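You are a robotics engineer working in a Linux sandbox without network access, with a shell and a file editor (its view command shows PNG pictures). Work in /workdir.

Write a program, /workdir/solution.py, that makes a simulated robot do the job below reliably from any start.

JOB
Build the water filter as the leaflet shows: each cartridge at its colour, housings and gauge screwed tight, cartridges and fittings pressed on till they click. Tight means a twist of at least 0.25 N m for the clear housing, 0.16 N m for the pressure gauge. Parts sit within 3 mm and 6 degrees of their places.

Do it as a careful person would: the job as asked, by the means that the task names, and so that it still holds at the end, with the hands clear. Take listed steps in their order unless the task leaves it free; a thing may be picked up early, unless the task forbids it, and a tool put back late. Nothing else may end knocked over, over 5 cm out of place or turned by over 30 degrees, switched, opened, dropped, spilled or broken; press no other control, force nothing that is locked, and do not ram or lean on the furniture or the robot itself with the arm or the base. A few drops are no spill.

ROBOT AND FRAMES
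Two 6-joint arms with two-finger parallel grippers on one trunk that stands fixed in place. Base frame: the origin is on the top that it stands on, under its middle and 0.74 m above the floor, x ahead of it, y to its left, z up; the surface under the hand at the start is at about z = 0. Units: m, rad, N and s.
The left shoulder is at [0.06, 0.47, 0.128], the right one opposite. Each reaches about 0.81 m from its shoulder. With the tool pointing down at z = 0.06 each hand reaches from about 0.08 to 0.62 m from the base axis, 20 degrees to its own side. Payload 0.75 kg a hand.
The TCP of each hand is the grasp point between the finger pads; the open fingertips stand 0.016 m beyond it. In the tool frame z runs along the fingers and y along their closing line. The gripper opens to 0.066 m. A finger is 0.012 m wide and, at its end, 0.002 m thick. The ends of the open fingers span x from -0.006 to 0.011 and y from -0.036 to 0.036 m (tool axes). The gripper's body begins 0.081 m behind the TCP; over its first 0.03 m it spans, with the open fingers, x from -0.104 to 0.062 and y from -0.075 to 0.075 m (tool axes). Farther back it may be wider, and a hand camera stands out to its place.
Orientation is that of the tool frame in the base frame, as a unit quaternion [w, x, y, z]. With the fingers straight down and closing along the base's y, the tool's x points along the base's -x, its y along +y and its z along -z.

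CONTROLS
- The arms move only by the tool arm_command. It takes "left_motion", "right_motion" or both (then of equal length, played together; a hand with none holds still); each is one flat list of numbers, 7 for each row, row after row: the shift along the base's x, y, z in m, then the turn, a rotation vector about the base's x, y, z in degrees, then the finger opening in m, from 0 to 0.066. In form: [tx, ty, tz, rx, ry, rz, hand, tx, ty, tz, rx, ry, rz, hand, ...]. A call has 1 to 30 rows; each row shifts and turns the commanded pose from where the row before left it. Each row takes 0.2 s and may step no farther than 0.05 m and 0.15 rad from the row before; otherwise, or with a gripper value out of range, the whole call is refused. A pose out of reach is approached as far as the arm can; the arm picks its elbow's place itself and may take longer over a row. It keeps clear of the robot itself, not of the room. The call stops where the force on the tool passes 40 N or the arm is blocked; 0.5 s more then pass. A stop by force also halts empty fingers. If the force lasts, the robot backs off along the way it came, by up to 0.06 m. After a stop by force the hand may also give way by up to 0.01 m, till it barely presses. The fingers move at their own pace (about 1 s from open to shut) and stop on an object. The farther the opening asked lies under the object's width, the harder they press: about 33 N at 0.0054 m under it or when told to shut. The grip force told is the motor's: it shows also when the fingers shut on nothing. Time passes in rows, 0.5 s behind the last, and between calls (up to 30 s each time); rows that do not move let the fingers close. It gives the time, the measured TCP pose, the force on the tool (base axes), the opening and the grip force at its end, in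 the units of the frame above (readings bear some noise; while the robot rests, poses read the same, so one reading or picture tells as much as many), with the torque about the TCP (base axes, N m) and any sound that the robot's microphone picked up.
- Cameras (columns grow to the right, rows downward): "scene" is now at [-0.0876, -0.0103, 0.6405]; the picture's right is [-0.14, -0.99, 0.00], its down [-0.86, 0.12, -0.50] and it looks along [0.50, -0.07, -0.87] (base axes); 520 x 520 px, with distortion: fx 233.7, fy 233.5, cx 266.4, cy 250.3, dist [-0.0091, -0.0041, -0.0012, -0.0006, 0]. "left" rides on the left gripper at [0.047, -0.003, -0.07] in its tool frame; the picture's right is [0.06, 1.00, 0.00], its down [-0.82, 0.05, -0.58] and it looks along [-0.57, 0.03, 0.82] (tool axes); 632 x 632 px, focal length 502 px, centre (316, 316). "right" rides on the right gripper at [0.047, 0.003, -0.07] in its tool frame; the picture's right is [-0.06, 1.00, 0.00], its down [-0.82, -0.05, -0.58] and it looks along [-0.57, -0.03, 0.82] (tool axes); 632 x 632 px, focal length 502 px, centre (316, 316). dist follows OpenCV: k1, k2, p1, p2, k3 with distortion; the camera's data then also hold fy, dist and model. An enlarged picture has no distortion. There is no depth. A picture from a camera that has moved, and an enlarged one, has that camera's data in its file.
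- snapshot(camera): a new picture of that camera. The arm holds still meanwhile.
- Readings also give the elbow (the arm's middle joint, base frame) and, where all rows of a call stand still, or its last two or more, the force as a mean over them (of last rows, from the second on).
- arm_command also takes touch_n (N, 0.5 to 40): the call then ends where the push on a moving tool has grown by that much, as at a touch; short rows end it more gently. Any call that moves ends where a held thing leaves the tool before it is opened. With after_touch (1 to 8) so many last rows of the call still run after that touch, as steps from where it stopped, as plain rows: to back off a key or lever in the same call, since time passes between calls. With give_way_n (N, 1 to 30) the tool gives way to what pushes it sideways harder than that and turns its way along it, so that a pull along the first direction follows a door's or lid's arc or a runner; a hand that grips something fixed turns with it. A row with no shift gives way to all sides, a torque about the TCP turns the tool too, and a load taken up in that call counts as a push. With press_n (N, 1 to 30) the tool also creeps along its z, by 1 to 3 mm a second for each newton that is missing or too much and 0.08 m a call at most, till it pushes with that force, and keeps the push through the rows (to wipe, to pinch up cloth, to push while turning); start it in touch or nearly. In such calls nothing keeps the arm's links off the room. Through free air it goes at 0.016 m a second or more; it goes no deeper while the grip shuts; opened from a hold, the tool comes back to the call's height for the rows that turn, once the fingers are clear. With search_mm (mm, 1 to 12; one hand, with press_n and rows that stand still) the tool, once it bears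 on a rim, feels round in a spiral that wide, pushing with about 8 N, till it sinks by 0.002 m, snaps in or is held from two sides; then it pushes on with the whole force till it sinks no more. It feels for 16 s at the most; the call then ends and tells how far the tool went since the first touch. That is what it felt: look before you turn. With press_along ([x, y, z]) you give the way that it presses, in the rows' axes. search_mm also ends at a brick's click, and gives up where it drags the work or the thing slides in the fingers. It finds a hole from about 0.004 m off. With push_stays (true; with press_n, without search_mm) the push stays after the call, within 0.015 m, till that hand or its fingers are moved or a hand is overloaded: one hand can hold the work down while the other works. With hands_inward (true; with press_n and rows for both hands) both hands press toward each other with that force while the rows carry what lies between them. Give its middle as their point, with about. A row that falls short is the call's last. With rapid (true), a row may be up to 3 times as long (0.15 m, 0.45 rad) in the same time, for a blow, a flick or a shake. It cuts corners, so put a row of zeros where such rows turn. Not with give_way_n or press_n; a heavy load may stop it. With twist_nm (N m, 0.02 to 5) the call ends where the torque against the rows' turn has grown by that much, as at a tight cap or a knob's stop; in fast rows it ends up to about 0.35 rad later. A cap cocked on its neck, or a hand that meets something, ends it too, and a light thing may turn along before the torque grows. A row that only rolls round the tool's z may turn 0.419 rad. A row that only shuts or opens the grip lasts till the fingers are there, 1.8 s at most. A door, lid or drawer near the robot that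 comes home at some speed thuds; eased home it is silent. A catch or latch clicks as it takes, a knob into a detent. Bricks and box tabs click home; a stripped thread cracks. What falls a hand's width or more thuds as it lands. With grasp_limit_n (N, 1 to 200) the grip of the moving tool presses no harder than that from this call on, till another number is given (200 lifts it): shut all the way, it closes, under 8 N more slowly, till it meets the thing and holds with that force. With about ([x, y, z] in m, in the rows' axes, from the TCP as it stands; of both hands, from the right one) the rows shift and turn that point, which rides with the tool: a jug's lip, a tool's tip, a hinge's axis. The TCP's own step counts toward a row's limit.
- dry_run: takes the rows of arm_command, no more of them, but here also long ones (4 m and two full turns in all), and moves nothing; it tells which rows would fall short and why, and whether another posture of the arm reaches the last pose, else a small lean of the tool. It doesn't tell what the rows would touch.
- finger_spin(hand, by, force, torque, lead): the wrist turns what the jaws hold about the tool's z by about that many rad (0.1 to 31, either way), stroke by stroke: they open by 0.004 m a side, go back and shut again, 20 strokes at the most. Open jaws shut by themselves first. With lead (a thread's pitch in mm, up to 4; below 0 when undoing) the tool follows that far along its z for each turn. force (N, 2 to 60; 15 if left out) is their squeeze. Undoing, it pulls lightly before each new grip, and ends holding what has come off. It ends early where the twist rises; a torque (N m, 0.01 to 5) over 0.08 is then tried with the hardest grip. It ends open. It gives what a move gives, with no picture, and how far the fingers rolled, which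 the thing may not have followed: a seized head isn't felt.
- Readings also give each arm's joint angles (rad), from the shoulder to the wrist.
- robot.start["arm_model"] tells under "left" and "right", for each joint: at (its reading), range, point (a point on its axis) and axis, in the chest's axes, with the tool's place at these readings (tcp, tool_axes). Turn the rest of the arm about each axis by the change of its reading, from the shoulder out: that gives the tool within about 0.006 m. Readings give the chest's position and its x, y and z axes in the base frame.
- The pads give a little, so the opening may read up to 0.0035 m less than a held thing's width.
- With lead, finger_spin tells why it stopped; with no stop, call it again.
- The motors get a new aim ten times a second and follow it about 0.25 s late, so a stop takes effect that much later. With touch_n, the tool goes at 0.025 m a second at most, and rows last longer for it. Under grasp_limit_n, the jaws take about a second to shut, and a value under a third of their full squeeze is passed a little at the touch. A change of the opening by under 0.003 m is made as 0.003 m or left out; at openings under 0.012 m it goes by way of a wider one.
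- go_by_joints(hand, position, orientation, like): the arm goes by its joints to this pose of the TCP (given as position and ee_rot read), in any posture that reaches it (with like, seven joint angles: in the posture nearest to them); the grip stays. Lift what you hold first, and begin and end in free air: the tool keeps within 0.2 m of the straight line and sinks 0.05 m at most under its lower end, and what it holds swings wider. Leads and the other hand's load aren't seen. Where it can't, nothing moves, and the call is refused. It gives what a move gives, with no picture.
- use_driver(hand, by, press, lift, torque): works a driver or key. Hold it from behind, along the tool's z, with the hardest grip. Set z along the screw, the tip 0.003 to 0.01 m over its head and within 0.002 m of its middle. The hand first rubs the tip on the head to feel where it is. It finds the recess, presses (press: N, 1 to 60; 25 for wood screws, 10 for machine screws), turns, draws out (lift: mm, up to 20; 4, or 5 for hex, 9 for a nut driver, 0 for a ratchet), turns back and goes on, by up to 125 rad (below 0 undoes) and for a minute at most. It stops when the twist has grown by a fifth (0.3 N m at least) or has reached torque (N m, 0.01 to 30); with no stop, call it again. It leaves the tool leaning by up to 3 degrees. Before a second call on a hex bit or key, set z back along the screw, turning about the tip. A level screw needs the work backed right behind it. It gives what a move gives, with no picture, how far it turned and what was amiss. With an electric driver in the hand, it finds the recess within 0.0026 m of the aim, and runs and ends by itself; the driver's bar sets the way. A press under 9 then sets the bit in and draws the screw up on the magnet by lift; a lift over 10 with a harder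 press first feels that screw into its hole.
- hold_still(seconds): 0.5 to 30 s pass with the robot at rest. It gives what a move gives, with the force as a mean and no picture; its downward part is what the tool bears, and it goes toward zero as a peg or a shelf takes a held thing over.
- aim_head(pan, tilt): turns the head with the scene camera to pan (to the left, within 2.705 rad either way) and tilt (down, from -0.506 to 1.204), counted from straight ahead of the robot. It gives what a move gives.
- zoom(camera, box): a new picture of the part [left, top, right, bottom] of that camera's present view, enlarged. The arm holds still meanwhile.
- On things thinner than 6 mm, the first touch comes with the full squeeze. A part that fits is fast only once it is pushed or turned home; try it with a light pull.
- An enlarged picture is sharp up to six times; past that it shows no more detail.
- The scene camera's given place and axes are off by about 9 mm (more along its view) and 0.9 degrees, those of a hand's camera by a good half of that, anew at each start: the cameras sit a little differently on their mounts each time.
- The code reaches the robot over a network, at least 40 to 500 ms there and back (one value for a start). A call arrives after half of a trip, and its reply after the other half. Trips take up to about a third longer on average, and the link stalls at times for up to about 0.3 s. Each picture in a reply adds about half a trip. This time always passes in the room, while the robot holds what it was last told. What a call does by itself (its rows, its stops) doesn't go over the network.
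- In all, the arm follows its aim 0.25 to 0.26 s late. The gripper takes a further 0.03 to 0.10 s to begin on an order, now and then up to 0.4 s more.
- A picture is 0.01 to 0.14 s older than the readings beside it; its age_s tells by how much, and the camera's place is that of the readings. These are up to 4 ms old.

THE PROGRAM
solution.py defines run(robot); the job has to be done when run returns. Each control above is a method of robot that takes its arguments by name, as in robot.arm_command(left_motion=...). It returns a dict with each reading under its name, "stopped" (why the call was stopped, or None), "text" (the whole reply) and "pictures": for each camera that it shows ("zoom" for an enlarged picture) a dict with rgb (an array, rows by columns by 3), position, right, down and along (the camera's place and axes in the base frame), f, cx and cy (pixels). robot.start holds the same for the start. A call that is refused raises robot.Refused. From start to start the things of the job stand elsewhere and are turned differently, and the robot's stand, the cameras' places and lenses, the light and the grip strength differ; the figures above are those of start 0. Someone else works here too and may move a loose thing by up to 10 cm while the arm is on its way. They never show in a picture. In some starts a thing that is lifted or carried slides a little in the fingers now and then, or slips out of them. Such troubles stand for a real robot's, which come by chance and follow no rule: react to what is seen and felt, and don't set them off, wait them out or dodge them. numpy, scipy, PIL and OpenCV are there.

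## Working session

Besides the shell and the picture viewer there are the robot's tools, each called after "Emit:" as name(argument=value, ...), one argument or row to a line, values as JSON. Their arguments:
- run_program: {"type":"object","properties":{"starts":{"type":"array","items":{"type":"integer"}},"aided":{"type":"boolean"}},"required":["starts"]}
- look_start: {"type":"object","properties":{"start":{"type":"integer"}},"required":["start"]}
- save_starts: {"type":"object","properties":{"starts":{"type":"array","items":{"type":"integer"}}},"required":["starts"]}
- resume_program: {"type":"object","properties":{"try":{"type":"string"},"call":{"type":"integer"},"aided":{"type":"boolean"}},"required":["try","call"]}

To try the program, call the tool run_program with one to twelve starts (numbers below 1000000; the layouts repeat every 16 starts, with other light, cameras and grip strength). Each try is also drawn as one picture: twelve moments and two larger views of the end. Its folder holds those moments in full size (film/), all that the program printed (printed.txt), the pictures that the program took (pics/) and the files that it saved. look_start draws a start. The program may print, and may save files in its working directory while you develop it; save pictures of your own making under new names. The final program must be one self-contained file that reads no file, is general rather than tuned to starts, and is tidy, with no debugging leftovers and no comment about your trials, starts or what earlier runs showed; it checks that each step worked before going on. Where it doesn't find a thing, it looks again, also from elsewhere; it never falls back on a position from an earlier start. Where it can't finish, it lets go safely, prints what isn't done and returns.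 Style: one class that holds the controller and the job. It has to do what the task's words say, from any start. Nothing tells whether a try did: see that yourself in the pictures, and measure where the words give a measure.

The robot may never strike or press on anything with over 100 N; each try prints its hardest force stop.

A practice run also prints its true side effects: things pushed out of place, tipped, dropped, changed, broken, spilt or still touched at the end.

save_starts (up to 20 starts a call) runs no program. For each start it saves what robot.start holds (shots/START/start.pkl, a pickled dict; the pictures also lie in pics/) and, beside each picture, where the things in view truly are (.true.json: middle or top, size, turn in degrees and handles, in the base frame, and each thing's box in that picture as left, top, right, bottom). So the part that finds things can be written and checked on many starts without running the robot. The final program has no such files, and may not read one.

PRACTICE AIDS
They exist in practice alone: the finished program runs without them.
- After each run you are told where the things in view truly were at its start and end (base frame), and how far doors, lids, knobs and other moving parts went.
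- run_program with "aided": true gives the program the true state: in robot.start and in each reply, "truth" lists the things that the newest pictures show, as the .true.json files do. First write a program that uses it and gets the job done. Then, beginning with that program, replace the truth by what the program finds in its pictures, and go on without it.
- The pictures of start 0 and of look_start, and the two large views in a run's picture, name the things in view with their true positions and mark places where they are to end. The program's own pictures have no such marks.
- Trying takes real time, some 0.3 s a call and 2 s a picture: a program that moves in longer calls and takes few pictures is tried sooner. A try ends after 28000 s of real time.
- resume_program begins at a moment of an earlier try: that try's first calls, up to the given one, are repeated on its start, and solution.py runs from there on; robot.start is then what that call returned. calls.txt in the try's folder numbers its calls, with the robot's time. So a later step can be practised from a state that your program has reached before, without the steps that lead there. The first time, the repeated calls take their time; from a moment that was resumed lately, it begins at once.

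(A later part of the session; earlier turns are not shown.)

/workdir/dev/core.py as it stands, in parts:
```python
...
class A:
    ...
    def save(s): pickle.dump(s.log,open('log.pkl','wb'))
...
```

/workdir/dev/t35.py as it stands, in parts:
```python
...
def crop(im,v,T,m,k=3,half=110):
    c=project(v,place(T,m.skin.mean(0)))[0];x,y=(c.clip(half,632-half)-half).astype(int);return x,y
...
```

Emit:
run_program(
  starts=[246,249,250,252,253,254,255,257,259,262,267],
)

```text
start 246: the program ran to its end; ended at 1661 s after 834 calls; force stops 1, the hardest at 42 N; side effects: none; picture: runs/051_start246/film.png
truly, at the start (base frame, m): red seal ring middle [0.431, 0.017, 0.015], turned -105.0 degrees; red seal ring middle [0.412, -0.053, 0.015], turned -105.0 degrees; red seal ring middle [0.394, -0.123, 0.015], turned -105.0 degrees; white cartridge middle [0.299, 0.266, 0.044], turned -119.0 degrees; clear housing middle [0.039, -0.102, 0.064], turned -45.0 degrees; black cartridge middle [0.089, 0.335, 0.044], turned 94.0 degrees; clear housing middle [0.176, -0.282, 0.064], turned -113.0 degrees; green cartridge middle [0.393, 0.15, 0.044], turned -103.0 degrees; clear housing middle [0.371, -0.254, 0.064], turned 32.0 degrees; inlet elbow middle [0.087, 0.207, 0.018], turned 96.0 degrees; blue knob middle [0.212, -0.464, 0.014], turned -13.0 degrees; swan neck spout middle [0.485, -0.295, 0.07], turned -150.0 degrees; yellow month wheel middle [0.185, 0.424, 0.007], turned -115.0 degrees; pressure gauge middle [0.314, 0.341, 0.017], turned -64.0 degrees; filter base middle [0.265, 0.0, 0.035], turned -90.0 degrees; ring rest middle [0.412, -0.053, 0.006], turned -105.0 degrees
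truly, at the end (base frame, m): red seal ring middle [0.285, 0.083, 0.036], turned -47.0 degrees; red seal ring middle [0.285, -0.082, 0.036], turned -98.0 degrees; red seal ring middle [0.285, 0.0, 0.036], turned -90.0 degrees; white cartridge middle [0.285, 0.082, 0.097], turned -141.0 degrees; clear housing middle [0.285, -0.082, 0.103], turned 132.0 degrees; black cartridge middle [0.285, 0.0, 0.097], turned 16.0 degrees; clear housing middle [0.285, 0.0, 0.103], turned 65.0 degrees; green cartridge middle [0.285, -0.082, 0.097], turned -121.0 degrees; clear housing middle [0.285, 0.082, 0.103], turned -155.0 degrees; inlet elbow middle [0.3, 0.166, 0.051], turned -90.0 degrees; blue knob middle [0.227, -0.152, 0.047], turned 49.0 degrees; swan neck spout middle [0.3, -0.183, 0.104], turned -91.0 degrees; yellow month wheel middle [0.219, 0.0, 0.04], turned -128.0 degrees; pressure gauge middle [0.227, 0.152, 0.05], turned -60.0 degrees; foot flange middle [0.255, -0.58, 0.006], turned -90.0 degrees; foot gasket middle [0.165, -0.56, 0.014], turned -90.0 degrees
The filter is built.

start 249: the program ran to its end; ended at 1903 s after 885 calls; force stops 0; side effects: none; picture: runs/051_start249/film.png
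truly, at the start (base frame, m): red seal ring middle [0.486, 0.029, 0.015], turned -89.0 degrees; red seal ring middle [0.487, -0.043, 0.015], turned -89.0 degrees; red seal ring middle [0.488, -0.115, 0.015], turned -89.0 degrees; white cartridge middle [0.342, 0.193, 0.044], turned 75.0 degrees; clear housing middle [0.114, -0.312, 0.064], turned 28.0 degrees; black cartridge middle [0.121, 0.038, 0.044], turned 140.0 degrees; clear housing middle [0.235, -0.257, 0.064], turned 157.0 degrees; green cartridge middle [0.415, 0.29, 0.044], turned 49.0 degrees; clear housing middle [0.397, -0.314, 0.064], turned 159.0 degrees; inlet elbow middle [0.176, 0.322, 0.018], turned 107.0 degrees; blue knob middle [0.221, -0.052, 0.014], turned 113.0 degrees; swan neck spout middle [0.632, -0.164, 0.07], turned -23.0 degrees; yellow month wheel middle [0.245, 0.048, 0.007], turned -1.0 degrees; pressure gauge middle [0.345, 0.331, 0.017], turned 131.0 degrees; filter base middle [0.365, -0.05, 0.035], turned -90.0 degrees; ring rest middle [0.487, -0.043, 0.006], turned -89.0 degrees
truly, at the end (base frame, m): red seal ring middle [0.383, -0.13, 0.036], turned 103.0 degrees; red seal ring middle [0.384, -0.049, 0.036], turned -51.0 degrees; red seal ring middle [0.385, 0.033, 0.036], turned -85.0 degrees; white cartridge middle [0.386, 0.033, 0.097], turned 35.0 degrees; clear housing middle [0.383, -0.131, 0.103], turned -33.0 degrees; black cartridge middle [0.384, -0.049, 0.097], turned 129.0 degrees; clear housing middle [0.386, 0.033, 0.103], turned -21.0 degrees; green cartridge middle [0.383, -0.131, 0.097], turned -27.0 degrees; clear housing middle [0.384, -0.049, 0.103], turned 5.0 degrees; inlet elbow middle [0.402, 0.117, 0.051], turned -88.0 degrees; blue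 knob middle [0.324, -0.2, 0.047], turned 91.0 degrees; swan neck spout middle [0.396, -0.233, 0.104], turned -91.0 degrees; yellow month wheel middle [0.318, -0.048, 0.04], turned 14.0 degrees; pressure gauge middle [0.329, 0.104, 0.05], turned 95.0 degrees; foot gasket middle [0.265, -0.61, 0.014], turned -90.0 degrees; slip ring middle [0.265, -0.68, 0.016], turned -90.0 degrees
wheel: the wheel is not in the fingers
The filter is built.

start 250: the program ran to its end; ended at 1622 s after 787 calls; force stops 0; side effects: none; picture: runs/051_start250/film.png
truly, at the start (base frame, m): red seal ring middle [0.449, 0.039, 0.015], turned -91.0 degrees; red seal ring middle [0.448, -0.033, 0.015], turned -91.0 degrees; red seal ring middle [0.447, -0.105, 0.015], turned -91.0 degrees; white cartridge middle [0.214, 0.275, 0.044], turned 139.0 degrees; clear housing middle [0.176, -0.162, 0.064], turned 84.0 degrees; black cartridge middle [0.077, 0.156, 0.044], turned 178.0 degrees; clear housing middle [0.246, -0.26, 0.064], turned -87.0 degrees; green cartridge middle [0.404, 0.271, 0.044], turned -146.0 degrees; clear housing middle [0.535, -0.191, 0.064], turned 59.0 degrees; inlet elbow middle [0.427, 0.19, 0.018], turned -95.0 degrees; blue knob middle [0.366, -0.295, 0.014], turned -75.0 degrees; swan neck spout middle [0.259, -0.398, 0.07], turned 123.0 degrees; yellow month wheel middle [0.142, 0.113, 0.007], turned 175.0 degrees; pressure gauge middle [0.379, 0.474, 0.017], turned 121.0 degrees; leaflet middle [0.579, 0.32, 0.133], turned -90.0 degrees; filter base middle [0.315, 0.0, 0.035], turned -90.0 degrees
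truly, at the end (base frame, m): red seal ring middle [0.333, 0.084, 0.036], turned -63.0 degrees; red seal ring middle [0.334, -0.081, 0.036], turned -145.0 degrees; red seal ring middle [0.334, 0.001, 0.036], turned -62.0 degrees; white cartridge middle [0.334, 0.084, 0.097], turned 128.0 degrees; clear housing middle [0.334, -0.08, 0.103], turned -114.0 degrees; black cartridge middle [0.334, 0.002, 0.097], turned -153.0 degrees; clear housing middle [0.334, 0.084, 0.103], turned 109.0 degrees; green cartridge middle [0.334, -0.08, 0.097], turned -177.0 degrees; clear housing middle [0.334, 0.002, 0.103], turned -95.0 degrees; inlet elbow middle [0.348, 0.168, 0.051], turned -89.0 degrees; blue knob middle [0.276, -0.15, 0.047], turned -38.0 degrees; swan neck spout middle [0.349, -0.182, 0.104], turned -90.0 degrees; yellow month wheel middle [0.268, 0.002, 0.04], turned -137.0 degrees; pressure gauge middle [0.275, 0.154, 0.05], turned 60.0 degrees; foot gasket middle [0.215, -0.56, 0.014], turned -90.0 degrees; foot flange middle [0.305, -0.58, 0.006], turned -90.0 degrees
The filter is built.

start 252: the program ran to its end; ended at 1872 s after 865 calls; force stops 1, the hardest at 47 N; side effects: none; picture: runs/051_start252/film.png
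truly, at the start (base frame, m): red seal ring middle [0.526, -0.011, 0.015], turned -93.0 degrees; red seal ring middle [0.523, -0.083, 0.015], turned -93.0 degrees; red seal ring middle [0.519, -0.155, 0.015], turned -93.0 degrees; white cartridge middle [0.357, 0.257, 0.044], turned -96.0 degrees; clear housing middle [0.229, -0.266, 0.064], turned 130.0 degrees; black cartridge middle [0.15, 0.136, 0.044], turned 47.0 degrees; clear housing middle [0.342, -0.303, 0.064], turned -97.0 degrees; green cartridge middle [0.391, 0.194, 0.044], turned -81.0 degrees; clear housing middle [0.553, -0.323, 0.064], turned 13.0 degrees; inlet elbow middle [0.151, 0.305, 0.018], turned -141.0 degrees; blue knob middle [0.318, -0.422, 0.014], turned -120.0 degrees; swan neck spout middle [0.32, -0.509, 0.07], turned -67.0 degrees; yellow month wheel middle [0.363, 0.311, 0.007], turned 11.0 degrees; pressure gauge middle [0.355, 0.397, 0.017], turned 89.0 degrees; valve cartridge middle [0.355, -0.72, 0.03], turned -90.0 degrees; foot flange middle [0.355, -0.63, 0.006], turned -90.0 degrees
truly, at the end (base frame, m): red seal ring middle [0.382, -0.13, 0.036], turned 127.0 degrees; red seal ring middle [0.382, -0.049, 0.036], turned -58.0 degrees; red seal ring middle [0.382, 0.034, 0.036], turned -52.0 degrees; white cartridge middle [0.382, 0.033, 0.097], turned -155.0 degrees; clear housing middle [0.382, 0.033, 0.103], turned -49.0 degrees; black cartridge middle [0.382, -0.049, 0.097], turned 32.0 degrees; clear housing middle [0.382, -0.131, 0.103], turned 95.0 degrees; green cartridge middle [0.382, -0.131, 0.097], turned -150.0 degrees; clear housing middle [0.382, -0.049, 0.103], turned -134.0 degrees; inlet elbow middle [0.398, 0.117, 0.051], turned -90.0 degrees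; blue knob middle [0.323, -0.201, 0.047], turned 164.0 degrees; swan neck spout middle [0.396, -0.233, 0.104], turned -90.0 degrees; yellow month wheel middle [0.316, -0.049, 0.04], turned 55.0 degrees; pressure gauge middle [0.325, 0.103, 0.05], turned 48.0 degrees; foot gasket middle [0.265, -0.61, 0.014], turned -90.0 degrees; slip ring middle [0.265, -0.68, 0.016], turned -90.0 degrees
The filter is built.

start 253: the program ran to its end; ended at 1846 s after 845 calls; force stops 0; side effects: none; picture: runs/051_start253/film.png
truly, at the start (base frame, m): red seal ring middle [0.534, -0.023, 0.015], turned -91.0 degrees; red seal ring middle [0.533, -0.095, 0.015], turned -91.0 degrees; red seal ring middle [0.533, -0.167, 0.015], turned -91.0 degrees; white cartridge middle [0.408, 0.244, 0.044], turned 131.0 degrees; clear housing middle [0.054, -0.312, 0.064], turned 51.0 degrees; black cartridge middle [0.198, 0.177, 0.044], turned -84.0 degrees; clear housing middle [0.313, -0.368, 0.064], turned 96.0 degrees; green cartridge middle [0.481, 0.064, 0.044], turned -64.0 degrees; clear housing middle [0.442, -0.326, 0.064], turned 118.0 degrees; inlet elbow middle [0.157, 0.1, 0.018], turned 145.0 degrees; swan neck spout middle [0.194, -0.317, 0.07], turned -158.0 degrees; yellow month wheel middle [0.21, 0.317, 0.007], turned -14.0 degrees; pressure gauge middle [0.475, 0.343, 0.017], turned -119.0 degrees; filter base middle [0.365, -0.05, 0.035], turned -90.0 degrees; ring rest middle [0.533, -0.095, 0.006], turned -91.0 degrees; leaflet middle [0.629, 0.27, 0.133], turned -90.0 degrees
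truly, at the end (base frame, m): red seal ring middle [0.384, -0.134, 0.036], turned -79.0 degrees; red seal ring middle [0.385, -0.052, 0.036], turned -51.0 degrees; red seal ring middle [0.384, 0.031, 0.036], turned -44.0 degrees; white cartridge middle [0.385, 0.031, 0.097], turned 107.0 degrees; clear housing middle [0.384, -0.133, 0.103], turned 10.0 degrees; black cartridge middle [0.385, -0.051, 0.097], turned 79.0 degrees; clear housing middle [0.385, 0.031, 0.103], turned -19.0 degrees; green cartridge middle [0.384, -0.133, 0.097], turned -145.0 degrees; clear housing middle [0.385, -0.051, 0.103], turned -37.0 degrees; inlet elbow middle [0.4, 0.115, 0.051], turned -88.0 degrees; blue knob middle [0.326, -0.203, 0.047], turned 71.0 degrees; swan neck spout middle [0.399, -0.235, 0.104], turned -91.0 degrees; yellow month wheel middle [0.319, -0.051, 0.04], turned -15.0 degrees; pressure gauge middle [0.327, 0.101, 0.05], turned -164.0 degrees; foot gasket middle [0.265, -0.61, 0.014], turned -90.0 degrees; slip ring middle [0.265, -0.68, 0.016], turned -90.0 degrees
The filter is built.

start 254: the program ran to its end; ended at 1810 s after 843 calls; force stops 0; side effects: none; picture: runs/051_start254/film.png
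truly, at the start (base frame, m): red seal ring middle [0.444, 0.057, 0.015], turned -91.0 degrees; red seal ring middle [0.443, -0.015, 0.015], turned -91.0 degrees; red seal ring middle [0.441, -0.087, 0.015], turned -91.0 degrees; white cartridge middle [0.318, 0.282, 0.044], turned -96.0 degrees; clear housing middle [0.167, -0.204, 0.064], turned -90.0 degrees; black cartridge middle [0.244, 0.251, 0.044], turned -84.0 degrees; clear housing middle [0.347, -0.286, 0.064], turned -145.0 degrees; green cartridge middle [0.432, 0.179, 0.044], turned 41.0 degrees; clear housing middle [0.543, -0.156, 0.064], turned 155.0 degrees; inlet elbow middle [0.128, 0.298, 0.018], turned 92.0 degrees; blue knob middle [0.529, -0.302, 0.014], turned -111.0 degrees; yellow month wheel middle [0.257, 0.396, 0.007], turned -46.0 degrees; pressure gauge middle [0.404, 0.336, 0.017], turned 57.0 degrees; filter base middle [0.315, 0.0, 0.035], turned -90.0 degrees; ring rest middle [0.443, -0.015, 0.006], turned -91.0 degrees; leaflet middle [0.579, 0.32, 0.133], turned -90.0 degrees
truly, at the end (base frame, m): red seal ring middle [0.332, 0.084, 0.036], turned -83.0 degrees; red seal ring middle [0.334, -0.08, 0.036], turned -149.0 degrees; red seal ring middle [0.333, 0.002, 0.036], turned -87.0 degrees; white cartridge middle [0.333, 0.084, 0.097], turned -129.0 degrees; clear housing middle [0.333, -0.08, 0.103], turned 77.0 degrees; black cartridge middle [0.333, 0.002, 0.097], turned -90.0 degrees; clear housing middle [0.333, 0.084, 0.103], turned 91.0 degrees; green cartridge middle [0.333, -0.08, 0.097], turned 21.0 degrees; clear housing middle [0.333, 0.002, 0.103], turned -2.0 degrees; inlet elbow middle [0.347, 0.168, 0.051], turned -90.0 degrees; blue knob middle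 [0.276, -0.15, 0.047], turned -100.0 degrees; swan neck spout middle [0.349, -0.181, 0.104], turned -89.0 degrees; yellow month wheel middle [0.267, 0.002, 0.04], turned -51.0 degrees; pressure gauge middle [0.274, 0.154, 0.05], turned 23.0 degrees; foot gasket middle [0.215, -0.56, 0.014], turned -90.0 degrees; foot flange middle [0.305, -0.58, 0.006], turned -90.0 degrees
The filter is built.

start 255: the program ran to its end; ended at 2030 s after 979 calls; force stops 0; side effects: none; picture: runs/051_start255/film.png
truly, at the start (base frame, m): red seal ring middle [0.482, 0.093, 0.015], turned -91.0 degrees; red seal ring middle [0.481, 0.021, 0.015], turned -91.0 degrees; red seal ring middle [0.479, -0.051, 0.015], turned -91.0 degrees; white cartridge middle [0.408, 0.28, 0.044], turned 84.0 degrees; clear housing middle [0.25, -0.254, 0.064], turned 26.0 degrees; black cartridge middle [0.244, 0.232, 0.044], turned 153.0 degrees; clear housing middle [0.413, -0.287, 0.064], turned 34.0 degrees; green cartridge middle [0.476, 0.229, 0.044], turned 59.0 degrees; clear housing middle [0.55, -0.2, 0.064], turned -35.0 degrees; inlet elbow middle [0.138, 0.329, 0.018], turned 121.0 degrees; blue knob middle [0.057, -0.213, 0.014], turned -71.0 degrees; swan neck spout middle [0.39, -0.44, 0.07], turned 120.0 degrees; yellow month wheel middle [0.13, 0.048, 0.007], turned -39.0 degrees; pressure gauge middle [0.343, 0.418, 0.017], turned 158.0 degrees; filter base middle [0.365, 0.0, 0.035], turned -90.0 degrees; ring rest middle [0.481, 0.021, 0.006], turned -91.0 degrees
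truly, at the end (base frame, m): red seal ring middle [0.382, 0.003, 0.036], turned -86.0 degrees; red seal ring middle [0.381, 0.084, 0.036], turned -123.0 degrees; red seal ring middle [0.382, -0.08, 0.036], turned -26.0 degrees; white cartridge middle [0.381, 0.084, 0.097], turned 72.0 degrees; clear housing middle [0.381, 0.084, 0.103], turned -123.0 degrees; black cartridge middle [0.382, 0.002, 0.097], turned 149.0 degrees; clear housing middle [0.383, -0.08, 0.103], turned -136.0 degrees; green cartridge middle [0.383, -0.08, 0.097], turned -22.0 degrees; clear housing middle [0.382, 0.002, 0.103], turned 171.0 degrees; inlet elbow middle [0.395, 0.168, 0.051], turned -88.0 degrees; blue knob middle [0.326, -0.15, 0.047], turned -121.0 degrees; swan neck spout middle [0.399, -0.181, 0.104], turned -90.0 degrees; yellow month wheel middle [0.316, 0.002, 0.04], turned -91.0 degrees; pressure gauge middle [0.322, 0.154, 0.05], turned 60.0 degrees; foot gasket middle [0.265, -0.56, 0.014], turned -90.0 degrees; slip ring middle [0.265, -0.63, 0.016], turned -90.0 degrees
gauge: the gauge is not where it was
elbow: the elbow is not on its seat
The filter is built.

start 257: the program ran to its end; ended at 1791 s after 908 calls; force stops 0; side effects: none; picture: runs/051_start257/film.png
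truly, at the start (base frame, m): red seal ring middle [0.475, 0.054, 0.015], turned -75.0 degrees; red seal ring middle [0.494, -0.015, 0.015], turned -75.0 degrees; red seal ring middle [0.513, -0.085, 0.015], turned -75.0 degrees; white cartridge middle [0.212, 0.302, 0.044], turned 68.0 degrees; clear housing middle [0.225, -0.388, 0.064], turned -47.0 degrees; black cartridge middle [0.164, 0.109, 0.044], turned -165.0 degrees; clear housing middle [0.237, -0.268, 0.064], turned -133.0 degrees; green cartridge middle [0.385, 0.249, 0.044], turned 101.0 degrees; clear housing middle [0.454, -0.22, 0.064], turned 11.0 degrees; inlet elbow middle [0.085, 0.193, 0.018], turned 46.0 degrees; blue knob middle [0.126, -0.218, 0.014], turned 171.0 degrees; swan neck spout middle [0.452, -0.369, 0.07], turned 27.0 degrees; yellow month wheel middle [0.325, 0.267, 0.007], turned 88.0 degrees; pressure gauge middle [0.367, 0.37, 0.017], turned 90.0 degrees; scrap tray middle [0.405, -0.64, 0.011], turned -90.0 degrees; valve cartridge middle [0.305, -0.67, 0.03], turned -90.0 degrees
truly, at the end (base frame, m): red seal ring middle [0.339, 0.004, 0.036], turned -20.0 degrees; red seal ring middle [0.34, -0.078, 0.036], turned 161.0 degrees; red seal ring middle [0.339, 0.086, 0.036], turned -67.0 degrees; white cartridge middle [0.34, 0.086, 0.097], turned 55.0 degrees; clear housing middle [0.34, 0.086, 0.103], turned 174.0 degrees; black cartridge middle [0.34, 0.004, 0.097], turned -53.0 degrees; clear housing middle [0.34, 0.004, 0.103], turned 48.0 degrees; green cartridge middle [0.34, -0.078, 0.097], turned 48.0 degrees; clear housing middle [0.34, -0.078, 0.103], turned -143.0 degrees; inlet elbow middle [0.354, 0.169, 0.051], turned -86.0 degrees; blue knob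 middle [0.282, -0.148, 0.047], turned 178.0 degrees; swan neck spout middle [0.355, -0.18, 0.104], turned -89.0 degrees; yellow month wheel middle [0.274, 0.004, 0.04], turned 87.0 degrees; pressure gauge middle [0.282, 0.156, 0.05], turned 52.0 degrees; foot gasket middle [0.215, -0.56, 0.014], turned -90.0 degrees; slip ring middle [0.215, -0.63, 0.016], turned -90.0 degrees
ring: the ring is not on its seat
The filter is built.

start 259: the program ran to its end; ended at 1731 s after 808 calls; force stops 0; side effects: none; picture: runs/051_start259/film.png
truly, at the start (base frame, m): red seal ring middle [0.481, 0.057, 0.015], turned -75.0 degrees; red seal ring middle [0.5, -0.013, 0.015], turned -75.0 degrees; red seal ring middle [0.519, -0.082, 0.015], turned -75.0 degrees; white cartridge middle [0.353, 0.248, 0.044], turned -25.0 degrees; clear housing middle [0.223, -0.364, 0.064], turned 161.0 degrees; black cartridge middle [0.19, 0.16, 0.044], turned -118.0 degrees; clear housing middle [0.256, -0.252, 0.064], turned -148.0 degrees; green cartridge middle [0.435, 0.226, 0.044], turned -99.0 degrees; clear housing middle [0.501, -0.202, 0.064], turned -30.0 degrees; inlet elbow middle [0.247, 0.423, 0.018], turned 104.0 degrees; blue knob middle [0.118, 0.036, 0.014], turned 105.0 degrees; swan neck spout middle [0.112, -0.166, 0.07], turned 138.0 degrees; yellow month wheel middle [0.177, 0.234, 0.007], turned 157.0 degrees; pressure gauge middle [0.283, 0.326, 0.017], turned 55.0 degrees; scrap tray middle [0.405, -0.64, 0.011], turned -90.0 degrees; valve cartridge middle [0.305, -0.67, 0.03], turned -90.0 degrees
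truly, at the end (base frame, m): red seal ring middle [0.334, 0.0, 0.036], turned -19.0 degrees; red seal ring middle [0.335, 0.082, 0.036], turned -54.0 degrees; red seal ring middle [0.335, -0.081, 0.036], turned -81.0 degrees; white cartridge middle [0.335, 0.082, 0.097], turned -36.0 degrees; clear housing middle [0.335, -0.082, 0.103], turned 8.0 degrees; black cartridge middle [0.335, 0.0, 0.097], turned -120.0 degrees; clear housing middle [0.335, 0.082, 0.103], turned -131.0 degrees; green cartridge middle [0.335, -0.082, 0.097], turned -152.0 degrees; clear housing middle [0.335, 0.0, 0.103], turned 162.0 degrees; inlet elbow middle [0.35, 0.166, 0.051], turned -91.0 degrees; blue knob middle [0.277, -0.152, 0.047], turned 83.0 degrees; swan neck spout middle [0.35, -0.184, 0.104], turned -89.0 degrees; yellow month wheel middle [0.269, 0.0, 0.04], turned -168.0 degrees; pressure gauge middle [0.277, 0.152, 0.05], turned 34.0 degrees; foot gasket middle [0.215, -0.56, 0.014], turned -90.0 degrees; foot flange middle [0.305, -0.58, 0.006], turned -90.0 degrees
The filter is built.

start 262: the program ran to its end; ended at 1625 s after 776 calls; force stops 0; side effects: none; picture: runs/051_start262/film.png
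truly, at the start (base frame, m): red seal ring middle [0.431, 0.017, 0.015], turned -105.0 degrees; red seal ring middle [0.412, -0.053, 0.015], turned -105.0 degrees; red seal ring middle [0.394, -0.123, 0.015], turned -105.0 degrees; white cartridge middle [0.299, 0.266, 0.044], turned -119.0 degrees; clear housing middle [0.039, -0.102, 0.064], turned -45.0 degrees; black cartridge middle [0.089, 0.335, 0.044], turned 94.0 degrees; clear housing middle [0.176, -0.282, 0.064], turned -113.0 degrees; green cartridge middle [0.393, 0.15, 0.044], turned -103.0 degrees; clear housing middle [0.371, -0.254, 0.064], turned 32.0 degrees; inlet elbow middle [0.087, 0.207, 0.018], turned 96.0 degrees; blue knob middle [0.212, -0.464, 0.014], turned -13.0 degrees; swan neck spout middle [0.485, -0.295, 0.07], turned -150.0 degrees; yellow month wheel middle [0.185, 0.424, 0.007], turned -115.0 degrees; pressure gauge middle [0.314, 0.341, 0.017], turned -64.0 degrees; filter base middle [0.265, 0.0, 0.035], turned -90.0 degrees; ring rest middle [0.412, -0.053, 0.006], turned -105.0 degrees
truly, at the end (base frame, m): red seal ring middle [0.282, 0.084, 0.036], turned -40.0 degrees; red seal ring middle [0.284, -0.079, 0.036], turned -98.0 degrees; red seal ring middle [0.283, 0.002, 0.036], turned -89.0 degrees; white cartridge middle [0.283, 0.085, 0.097], turned -139.0 degrees; clear housing middle [0.284, -0.079, 0.103], turned -162.0 degrees; black cartridge middle [0.283, 0.003, 0.097], turned 18.0 degrees; clear housing middle [0.283, 0.003, 0.103], turned 63.0 degrees; green cartridge middle [0.284, -0.079, 0.097], turned -136.0 degrees; clear housing middle [0.283, 0.085, 0.103], turned -156.0 degrees; inlet elbow middle [0.297, 0.168, 0.051], turned -90.0 degrees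; blue knob middle [0.226, -0.15, 0.047], turned 45.0 degrees; swan neck spout middle [0.299, -0.181, 0.104], turned -90.0 degrees; yellow month wheel middle [0.217, 0.002, 0.04], turned -127.0 degrees; pressure gauge middle [0.224, 0.154, 0.05], turned -56.0 degrees; foot gasket middle [0.165, -0.56, 0.014], turned -90.0 degrees; foot flange middle [0.255, -0.58, 0.006], turned -90.0 degrees
housing: the left arm has no clear way
The filter is built.

start 267: the program ran to its end; ended at 1716 s after 868 calls; force stops 0; side effects: none; picture: runs/051_start267/film.png
truly, at the start (base frame, m): red seal ring middle [0.527, 0.011, 0.015], turned -91.0 degrees; red seal ring middle [0.525, -0.061, 0.015], turned -91.0 degrees; red seal ring middle [0.524, -0.133, 0.015], turned -91.0 degrees; white cartridge middle [0.289, 0.22, 0.044], turned -16.0 degrees; clear housing middle [0.209, -0.325, 0.064], turned -99.0 degrees; black cartridge middle [0.139, 0.141, 0.044], turned -6.0 degrees; clear housing middle [0.414, -0.325, 0.064], turned -124.0 degrees; green cartridge middle [0.429, 0.205, 0.044], turned -104.0 degrees; clear housing middle [0.525, -0.223, 0.064], turned -164.0 degrees; inlet elbow middle [0.37, 0.363, 0.018], turned -85.0 degrees; blue knob middle [0.309, -0.444, 0.014], turned 18.0 degrees; swan neck spout middle [0.166, -0.061, 0.07], turned -138.0 degrees; yellow month wheel middle [0.158, 0.356, 0.007], turned 166.0 degrees; pressure gauge middle [0.374, 0.275, 0.017], turned -60.0 degrees; foot flange middle [0.355, -0.63, 0.006], turned -90.0 degrees; valve cartridge middle [0.355, -0.72, 0.03], turned -90.0 degrees
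truly, at the end (base frame, m): red seal ring middle [0.385, -0.133, 0.036], turned -80.0 degrees; red seal ring middle [0.385, -0.051, 0.036], turned -177.0 degrees; red seal ring middle [0.387, 0.03, 0.036], turned -73.0 degrees; white cartridge middle [0.387, 0.031, 0.097], turned -94.0 degrees; clear housing middle [0.387, 0.031, 0.103], turned 164.0 degrees; black cartridge middle [0.386, -0.051, 0.097], turned -39.0 degrees; clear housing middle [0.385, -0.133, 0.103], turned 65.0 degrees; green cartridge middle [0.385, -0.133, 0.097], turned -172.0 degrees; clear housing middle [0.386, -0.051, 0.103], turned 44.0 degrees; inlet elbow middle [0.403, 0.114, 0.051], turned -91.0 degrees; blue knob middle [0.326, -0.203, 0.047], turned 50.0 degrees; swan neck spout middle [0.398, -0.235, 0.104], turned -91.0 degrees; yellow month wheel middle [0.32, -0.05, 0.04], turned 2.0 degrees; pressure gauge middle [0.33, 0.101, 0.05], turned -92.0 degrees; foot gasket middle [0.265, -0.61, 0.014], turned -90.0 degrees; slip ring middle [0.265, -0.68, 0.016], turned -90.0 degrees
The filter is built.
```

```bash
cd /workdir; cmp solution.py runs/051_start267/solution.py && echo same; grep -n "open(\|pickle\|truth\|import \|TODO\|print(" solution.py; for s in 246 252; do echo $s; grep -n -i "stop\|force" runs/051_start$s/calls.txt | head -5; done; for s in 249 255 257 262; do echo $s; cat runs/051_start$s/printed.txt; done; python - <<'E'
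from PIL import Image
S=[246,249,250,252,253,254,255,257,259,262,267]
sheet=Image.new('RGB',(4*340,3*280))
for i,s in enumerate(S):
    import glob
    f=sorted(glob.glob(f'/workdir/runs/051_start{s}/pics/*_zoom.png'),key=lambda p:int(p.split('/')[-1].split('_')[0]))
    im=Image.open(f'/workdir/runs/051_start{s}/film.png').convert('RGB').crop((220,690,420,855)).resize((340,280),Image.LANCZOS)
    sheet.paste(im,(340*(i%4),280*(i//4)))
sheet.save('/tmp/ends_051.png')
E
ls runs/051_start255/film
```

```text
same
6:import itertools
7:import re
8:from contextlib import suppress
9:from types import SimpleNamespace
11:import cv2
12:import numpy as np
13:from scipy.ndimage import map_coordinates, maximum_filter
14:from scipy.optimize import least_squares
15:from scipy.spatial.transform import Rotation
1888:                print(f'{steps[due[0]].kind}: {failure}')
1895:            print(failure)
1901:        print('Not done: ' + ', '.join(left) if left else 'The filter is built.')
246
252
249
wheel: the wheel is not in the fingers
The filter is built.
255
gauge: the gauge is not where it was
elbow: the elbow is not on its seat
The filter is built.
257
ring: the ring is not on its seat
The filter is built.
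262
housing: the left arm has no clear way
The filter is built.
00_0s.png
01_59s.png
02_118s.png
03_193s.png
04_320s.png
05_451s.png
06_700s.png
07_922s.png
08_1137s.png
09_1409s.png
10_1648s.png
11_2030s.png
```

View /workdir/runs/051_start255/film.png

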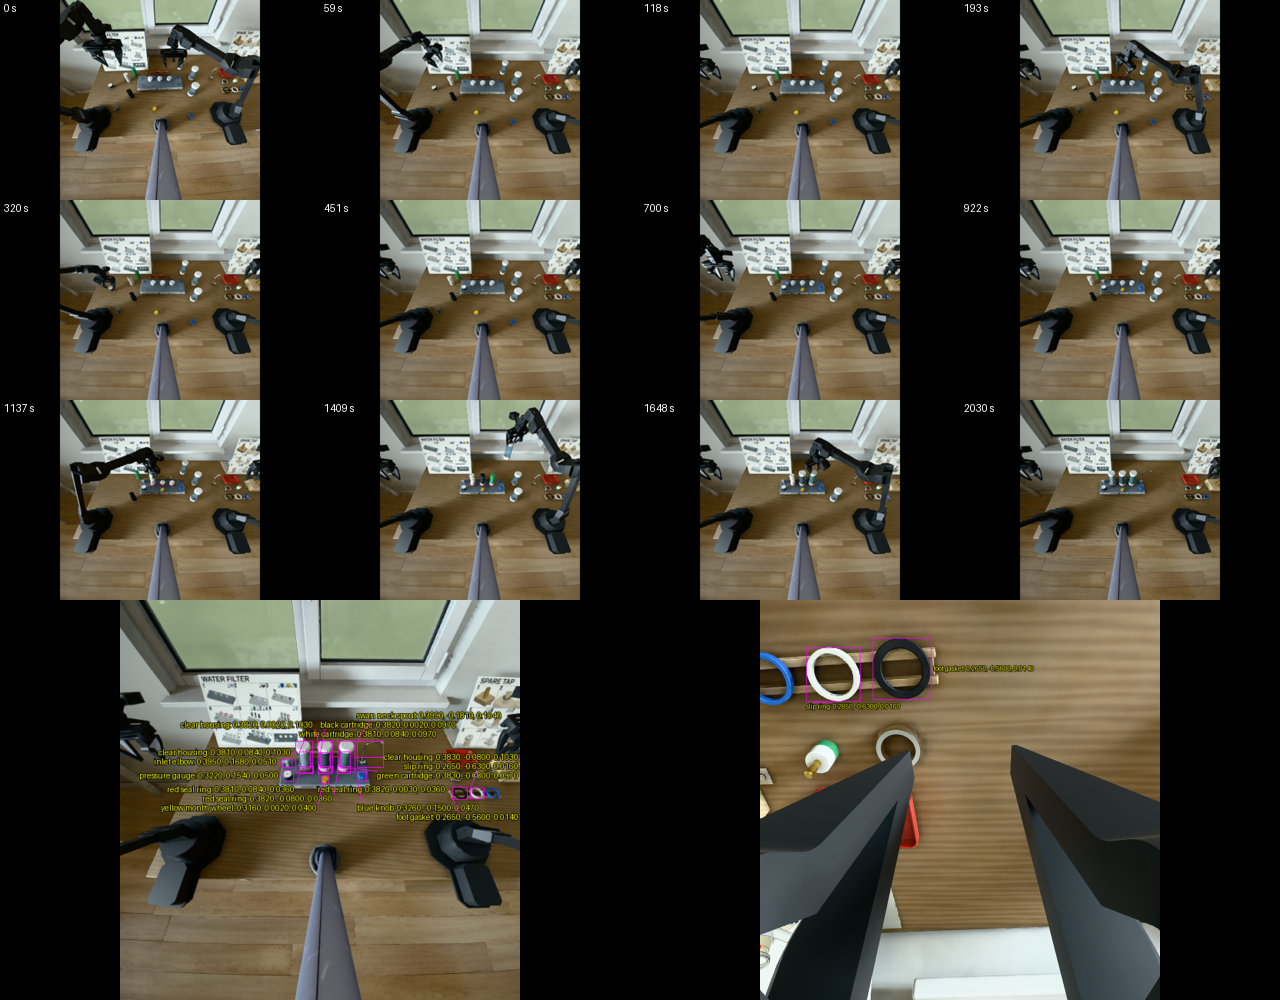

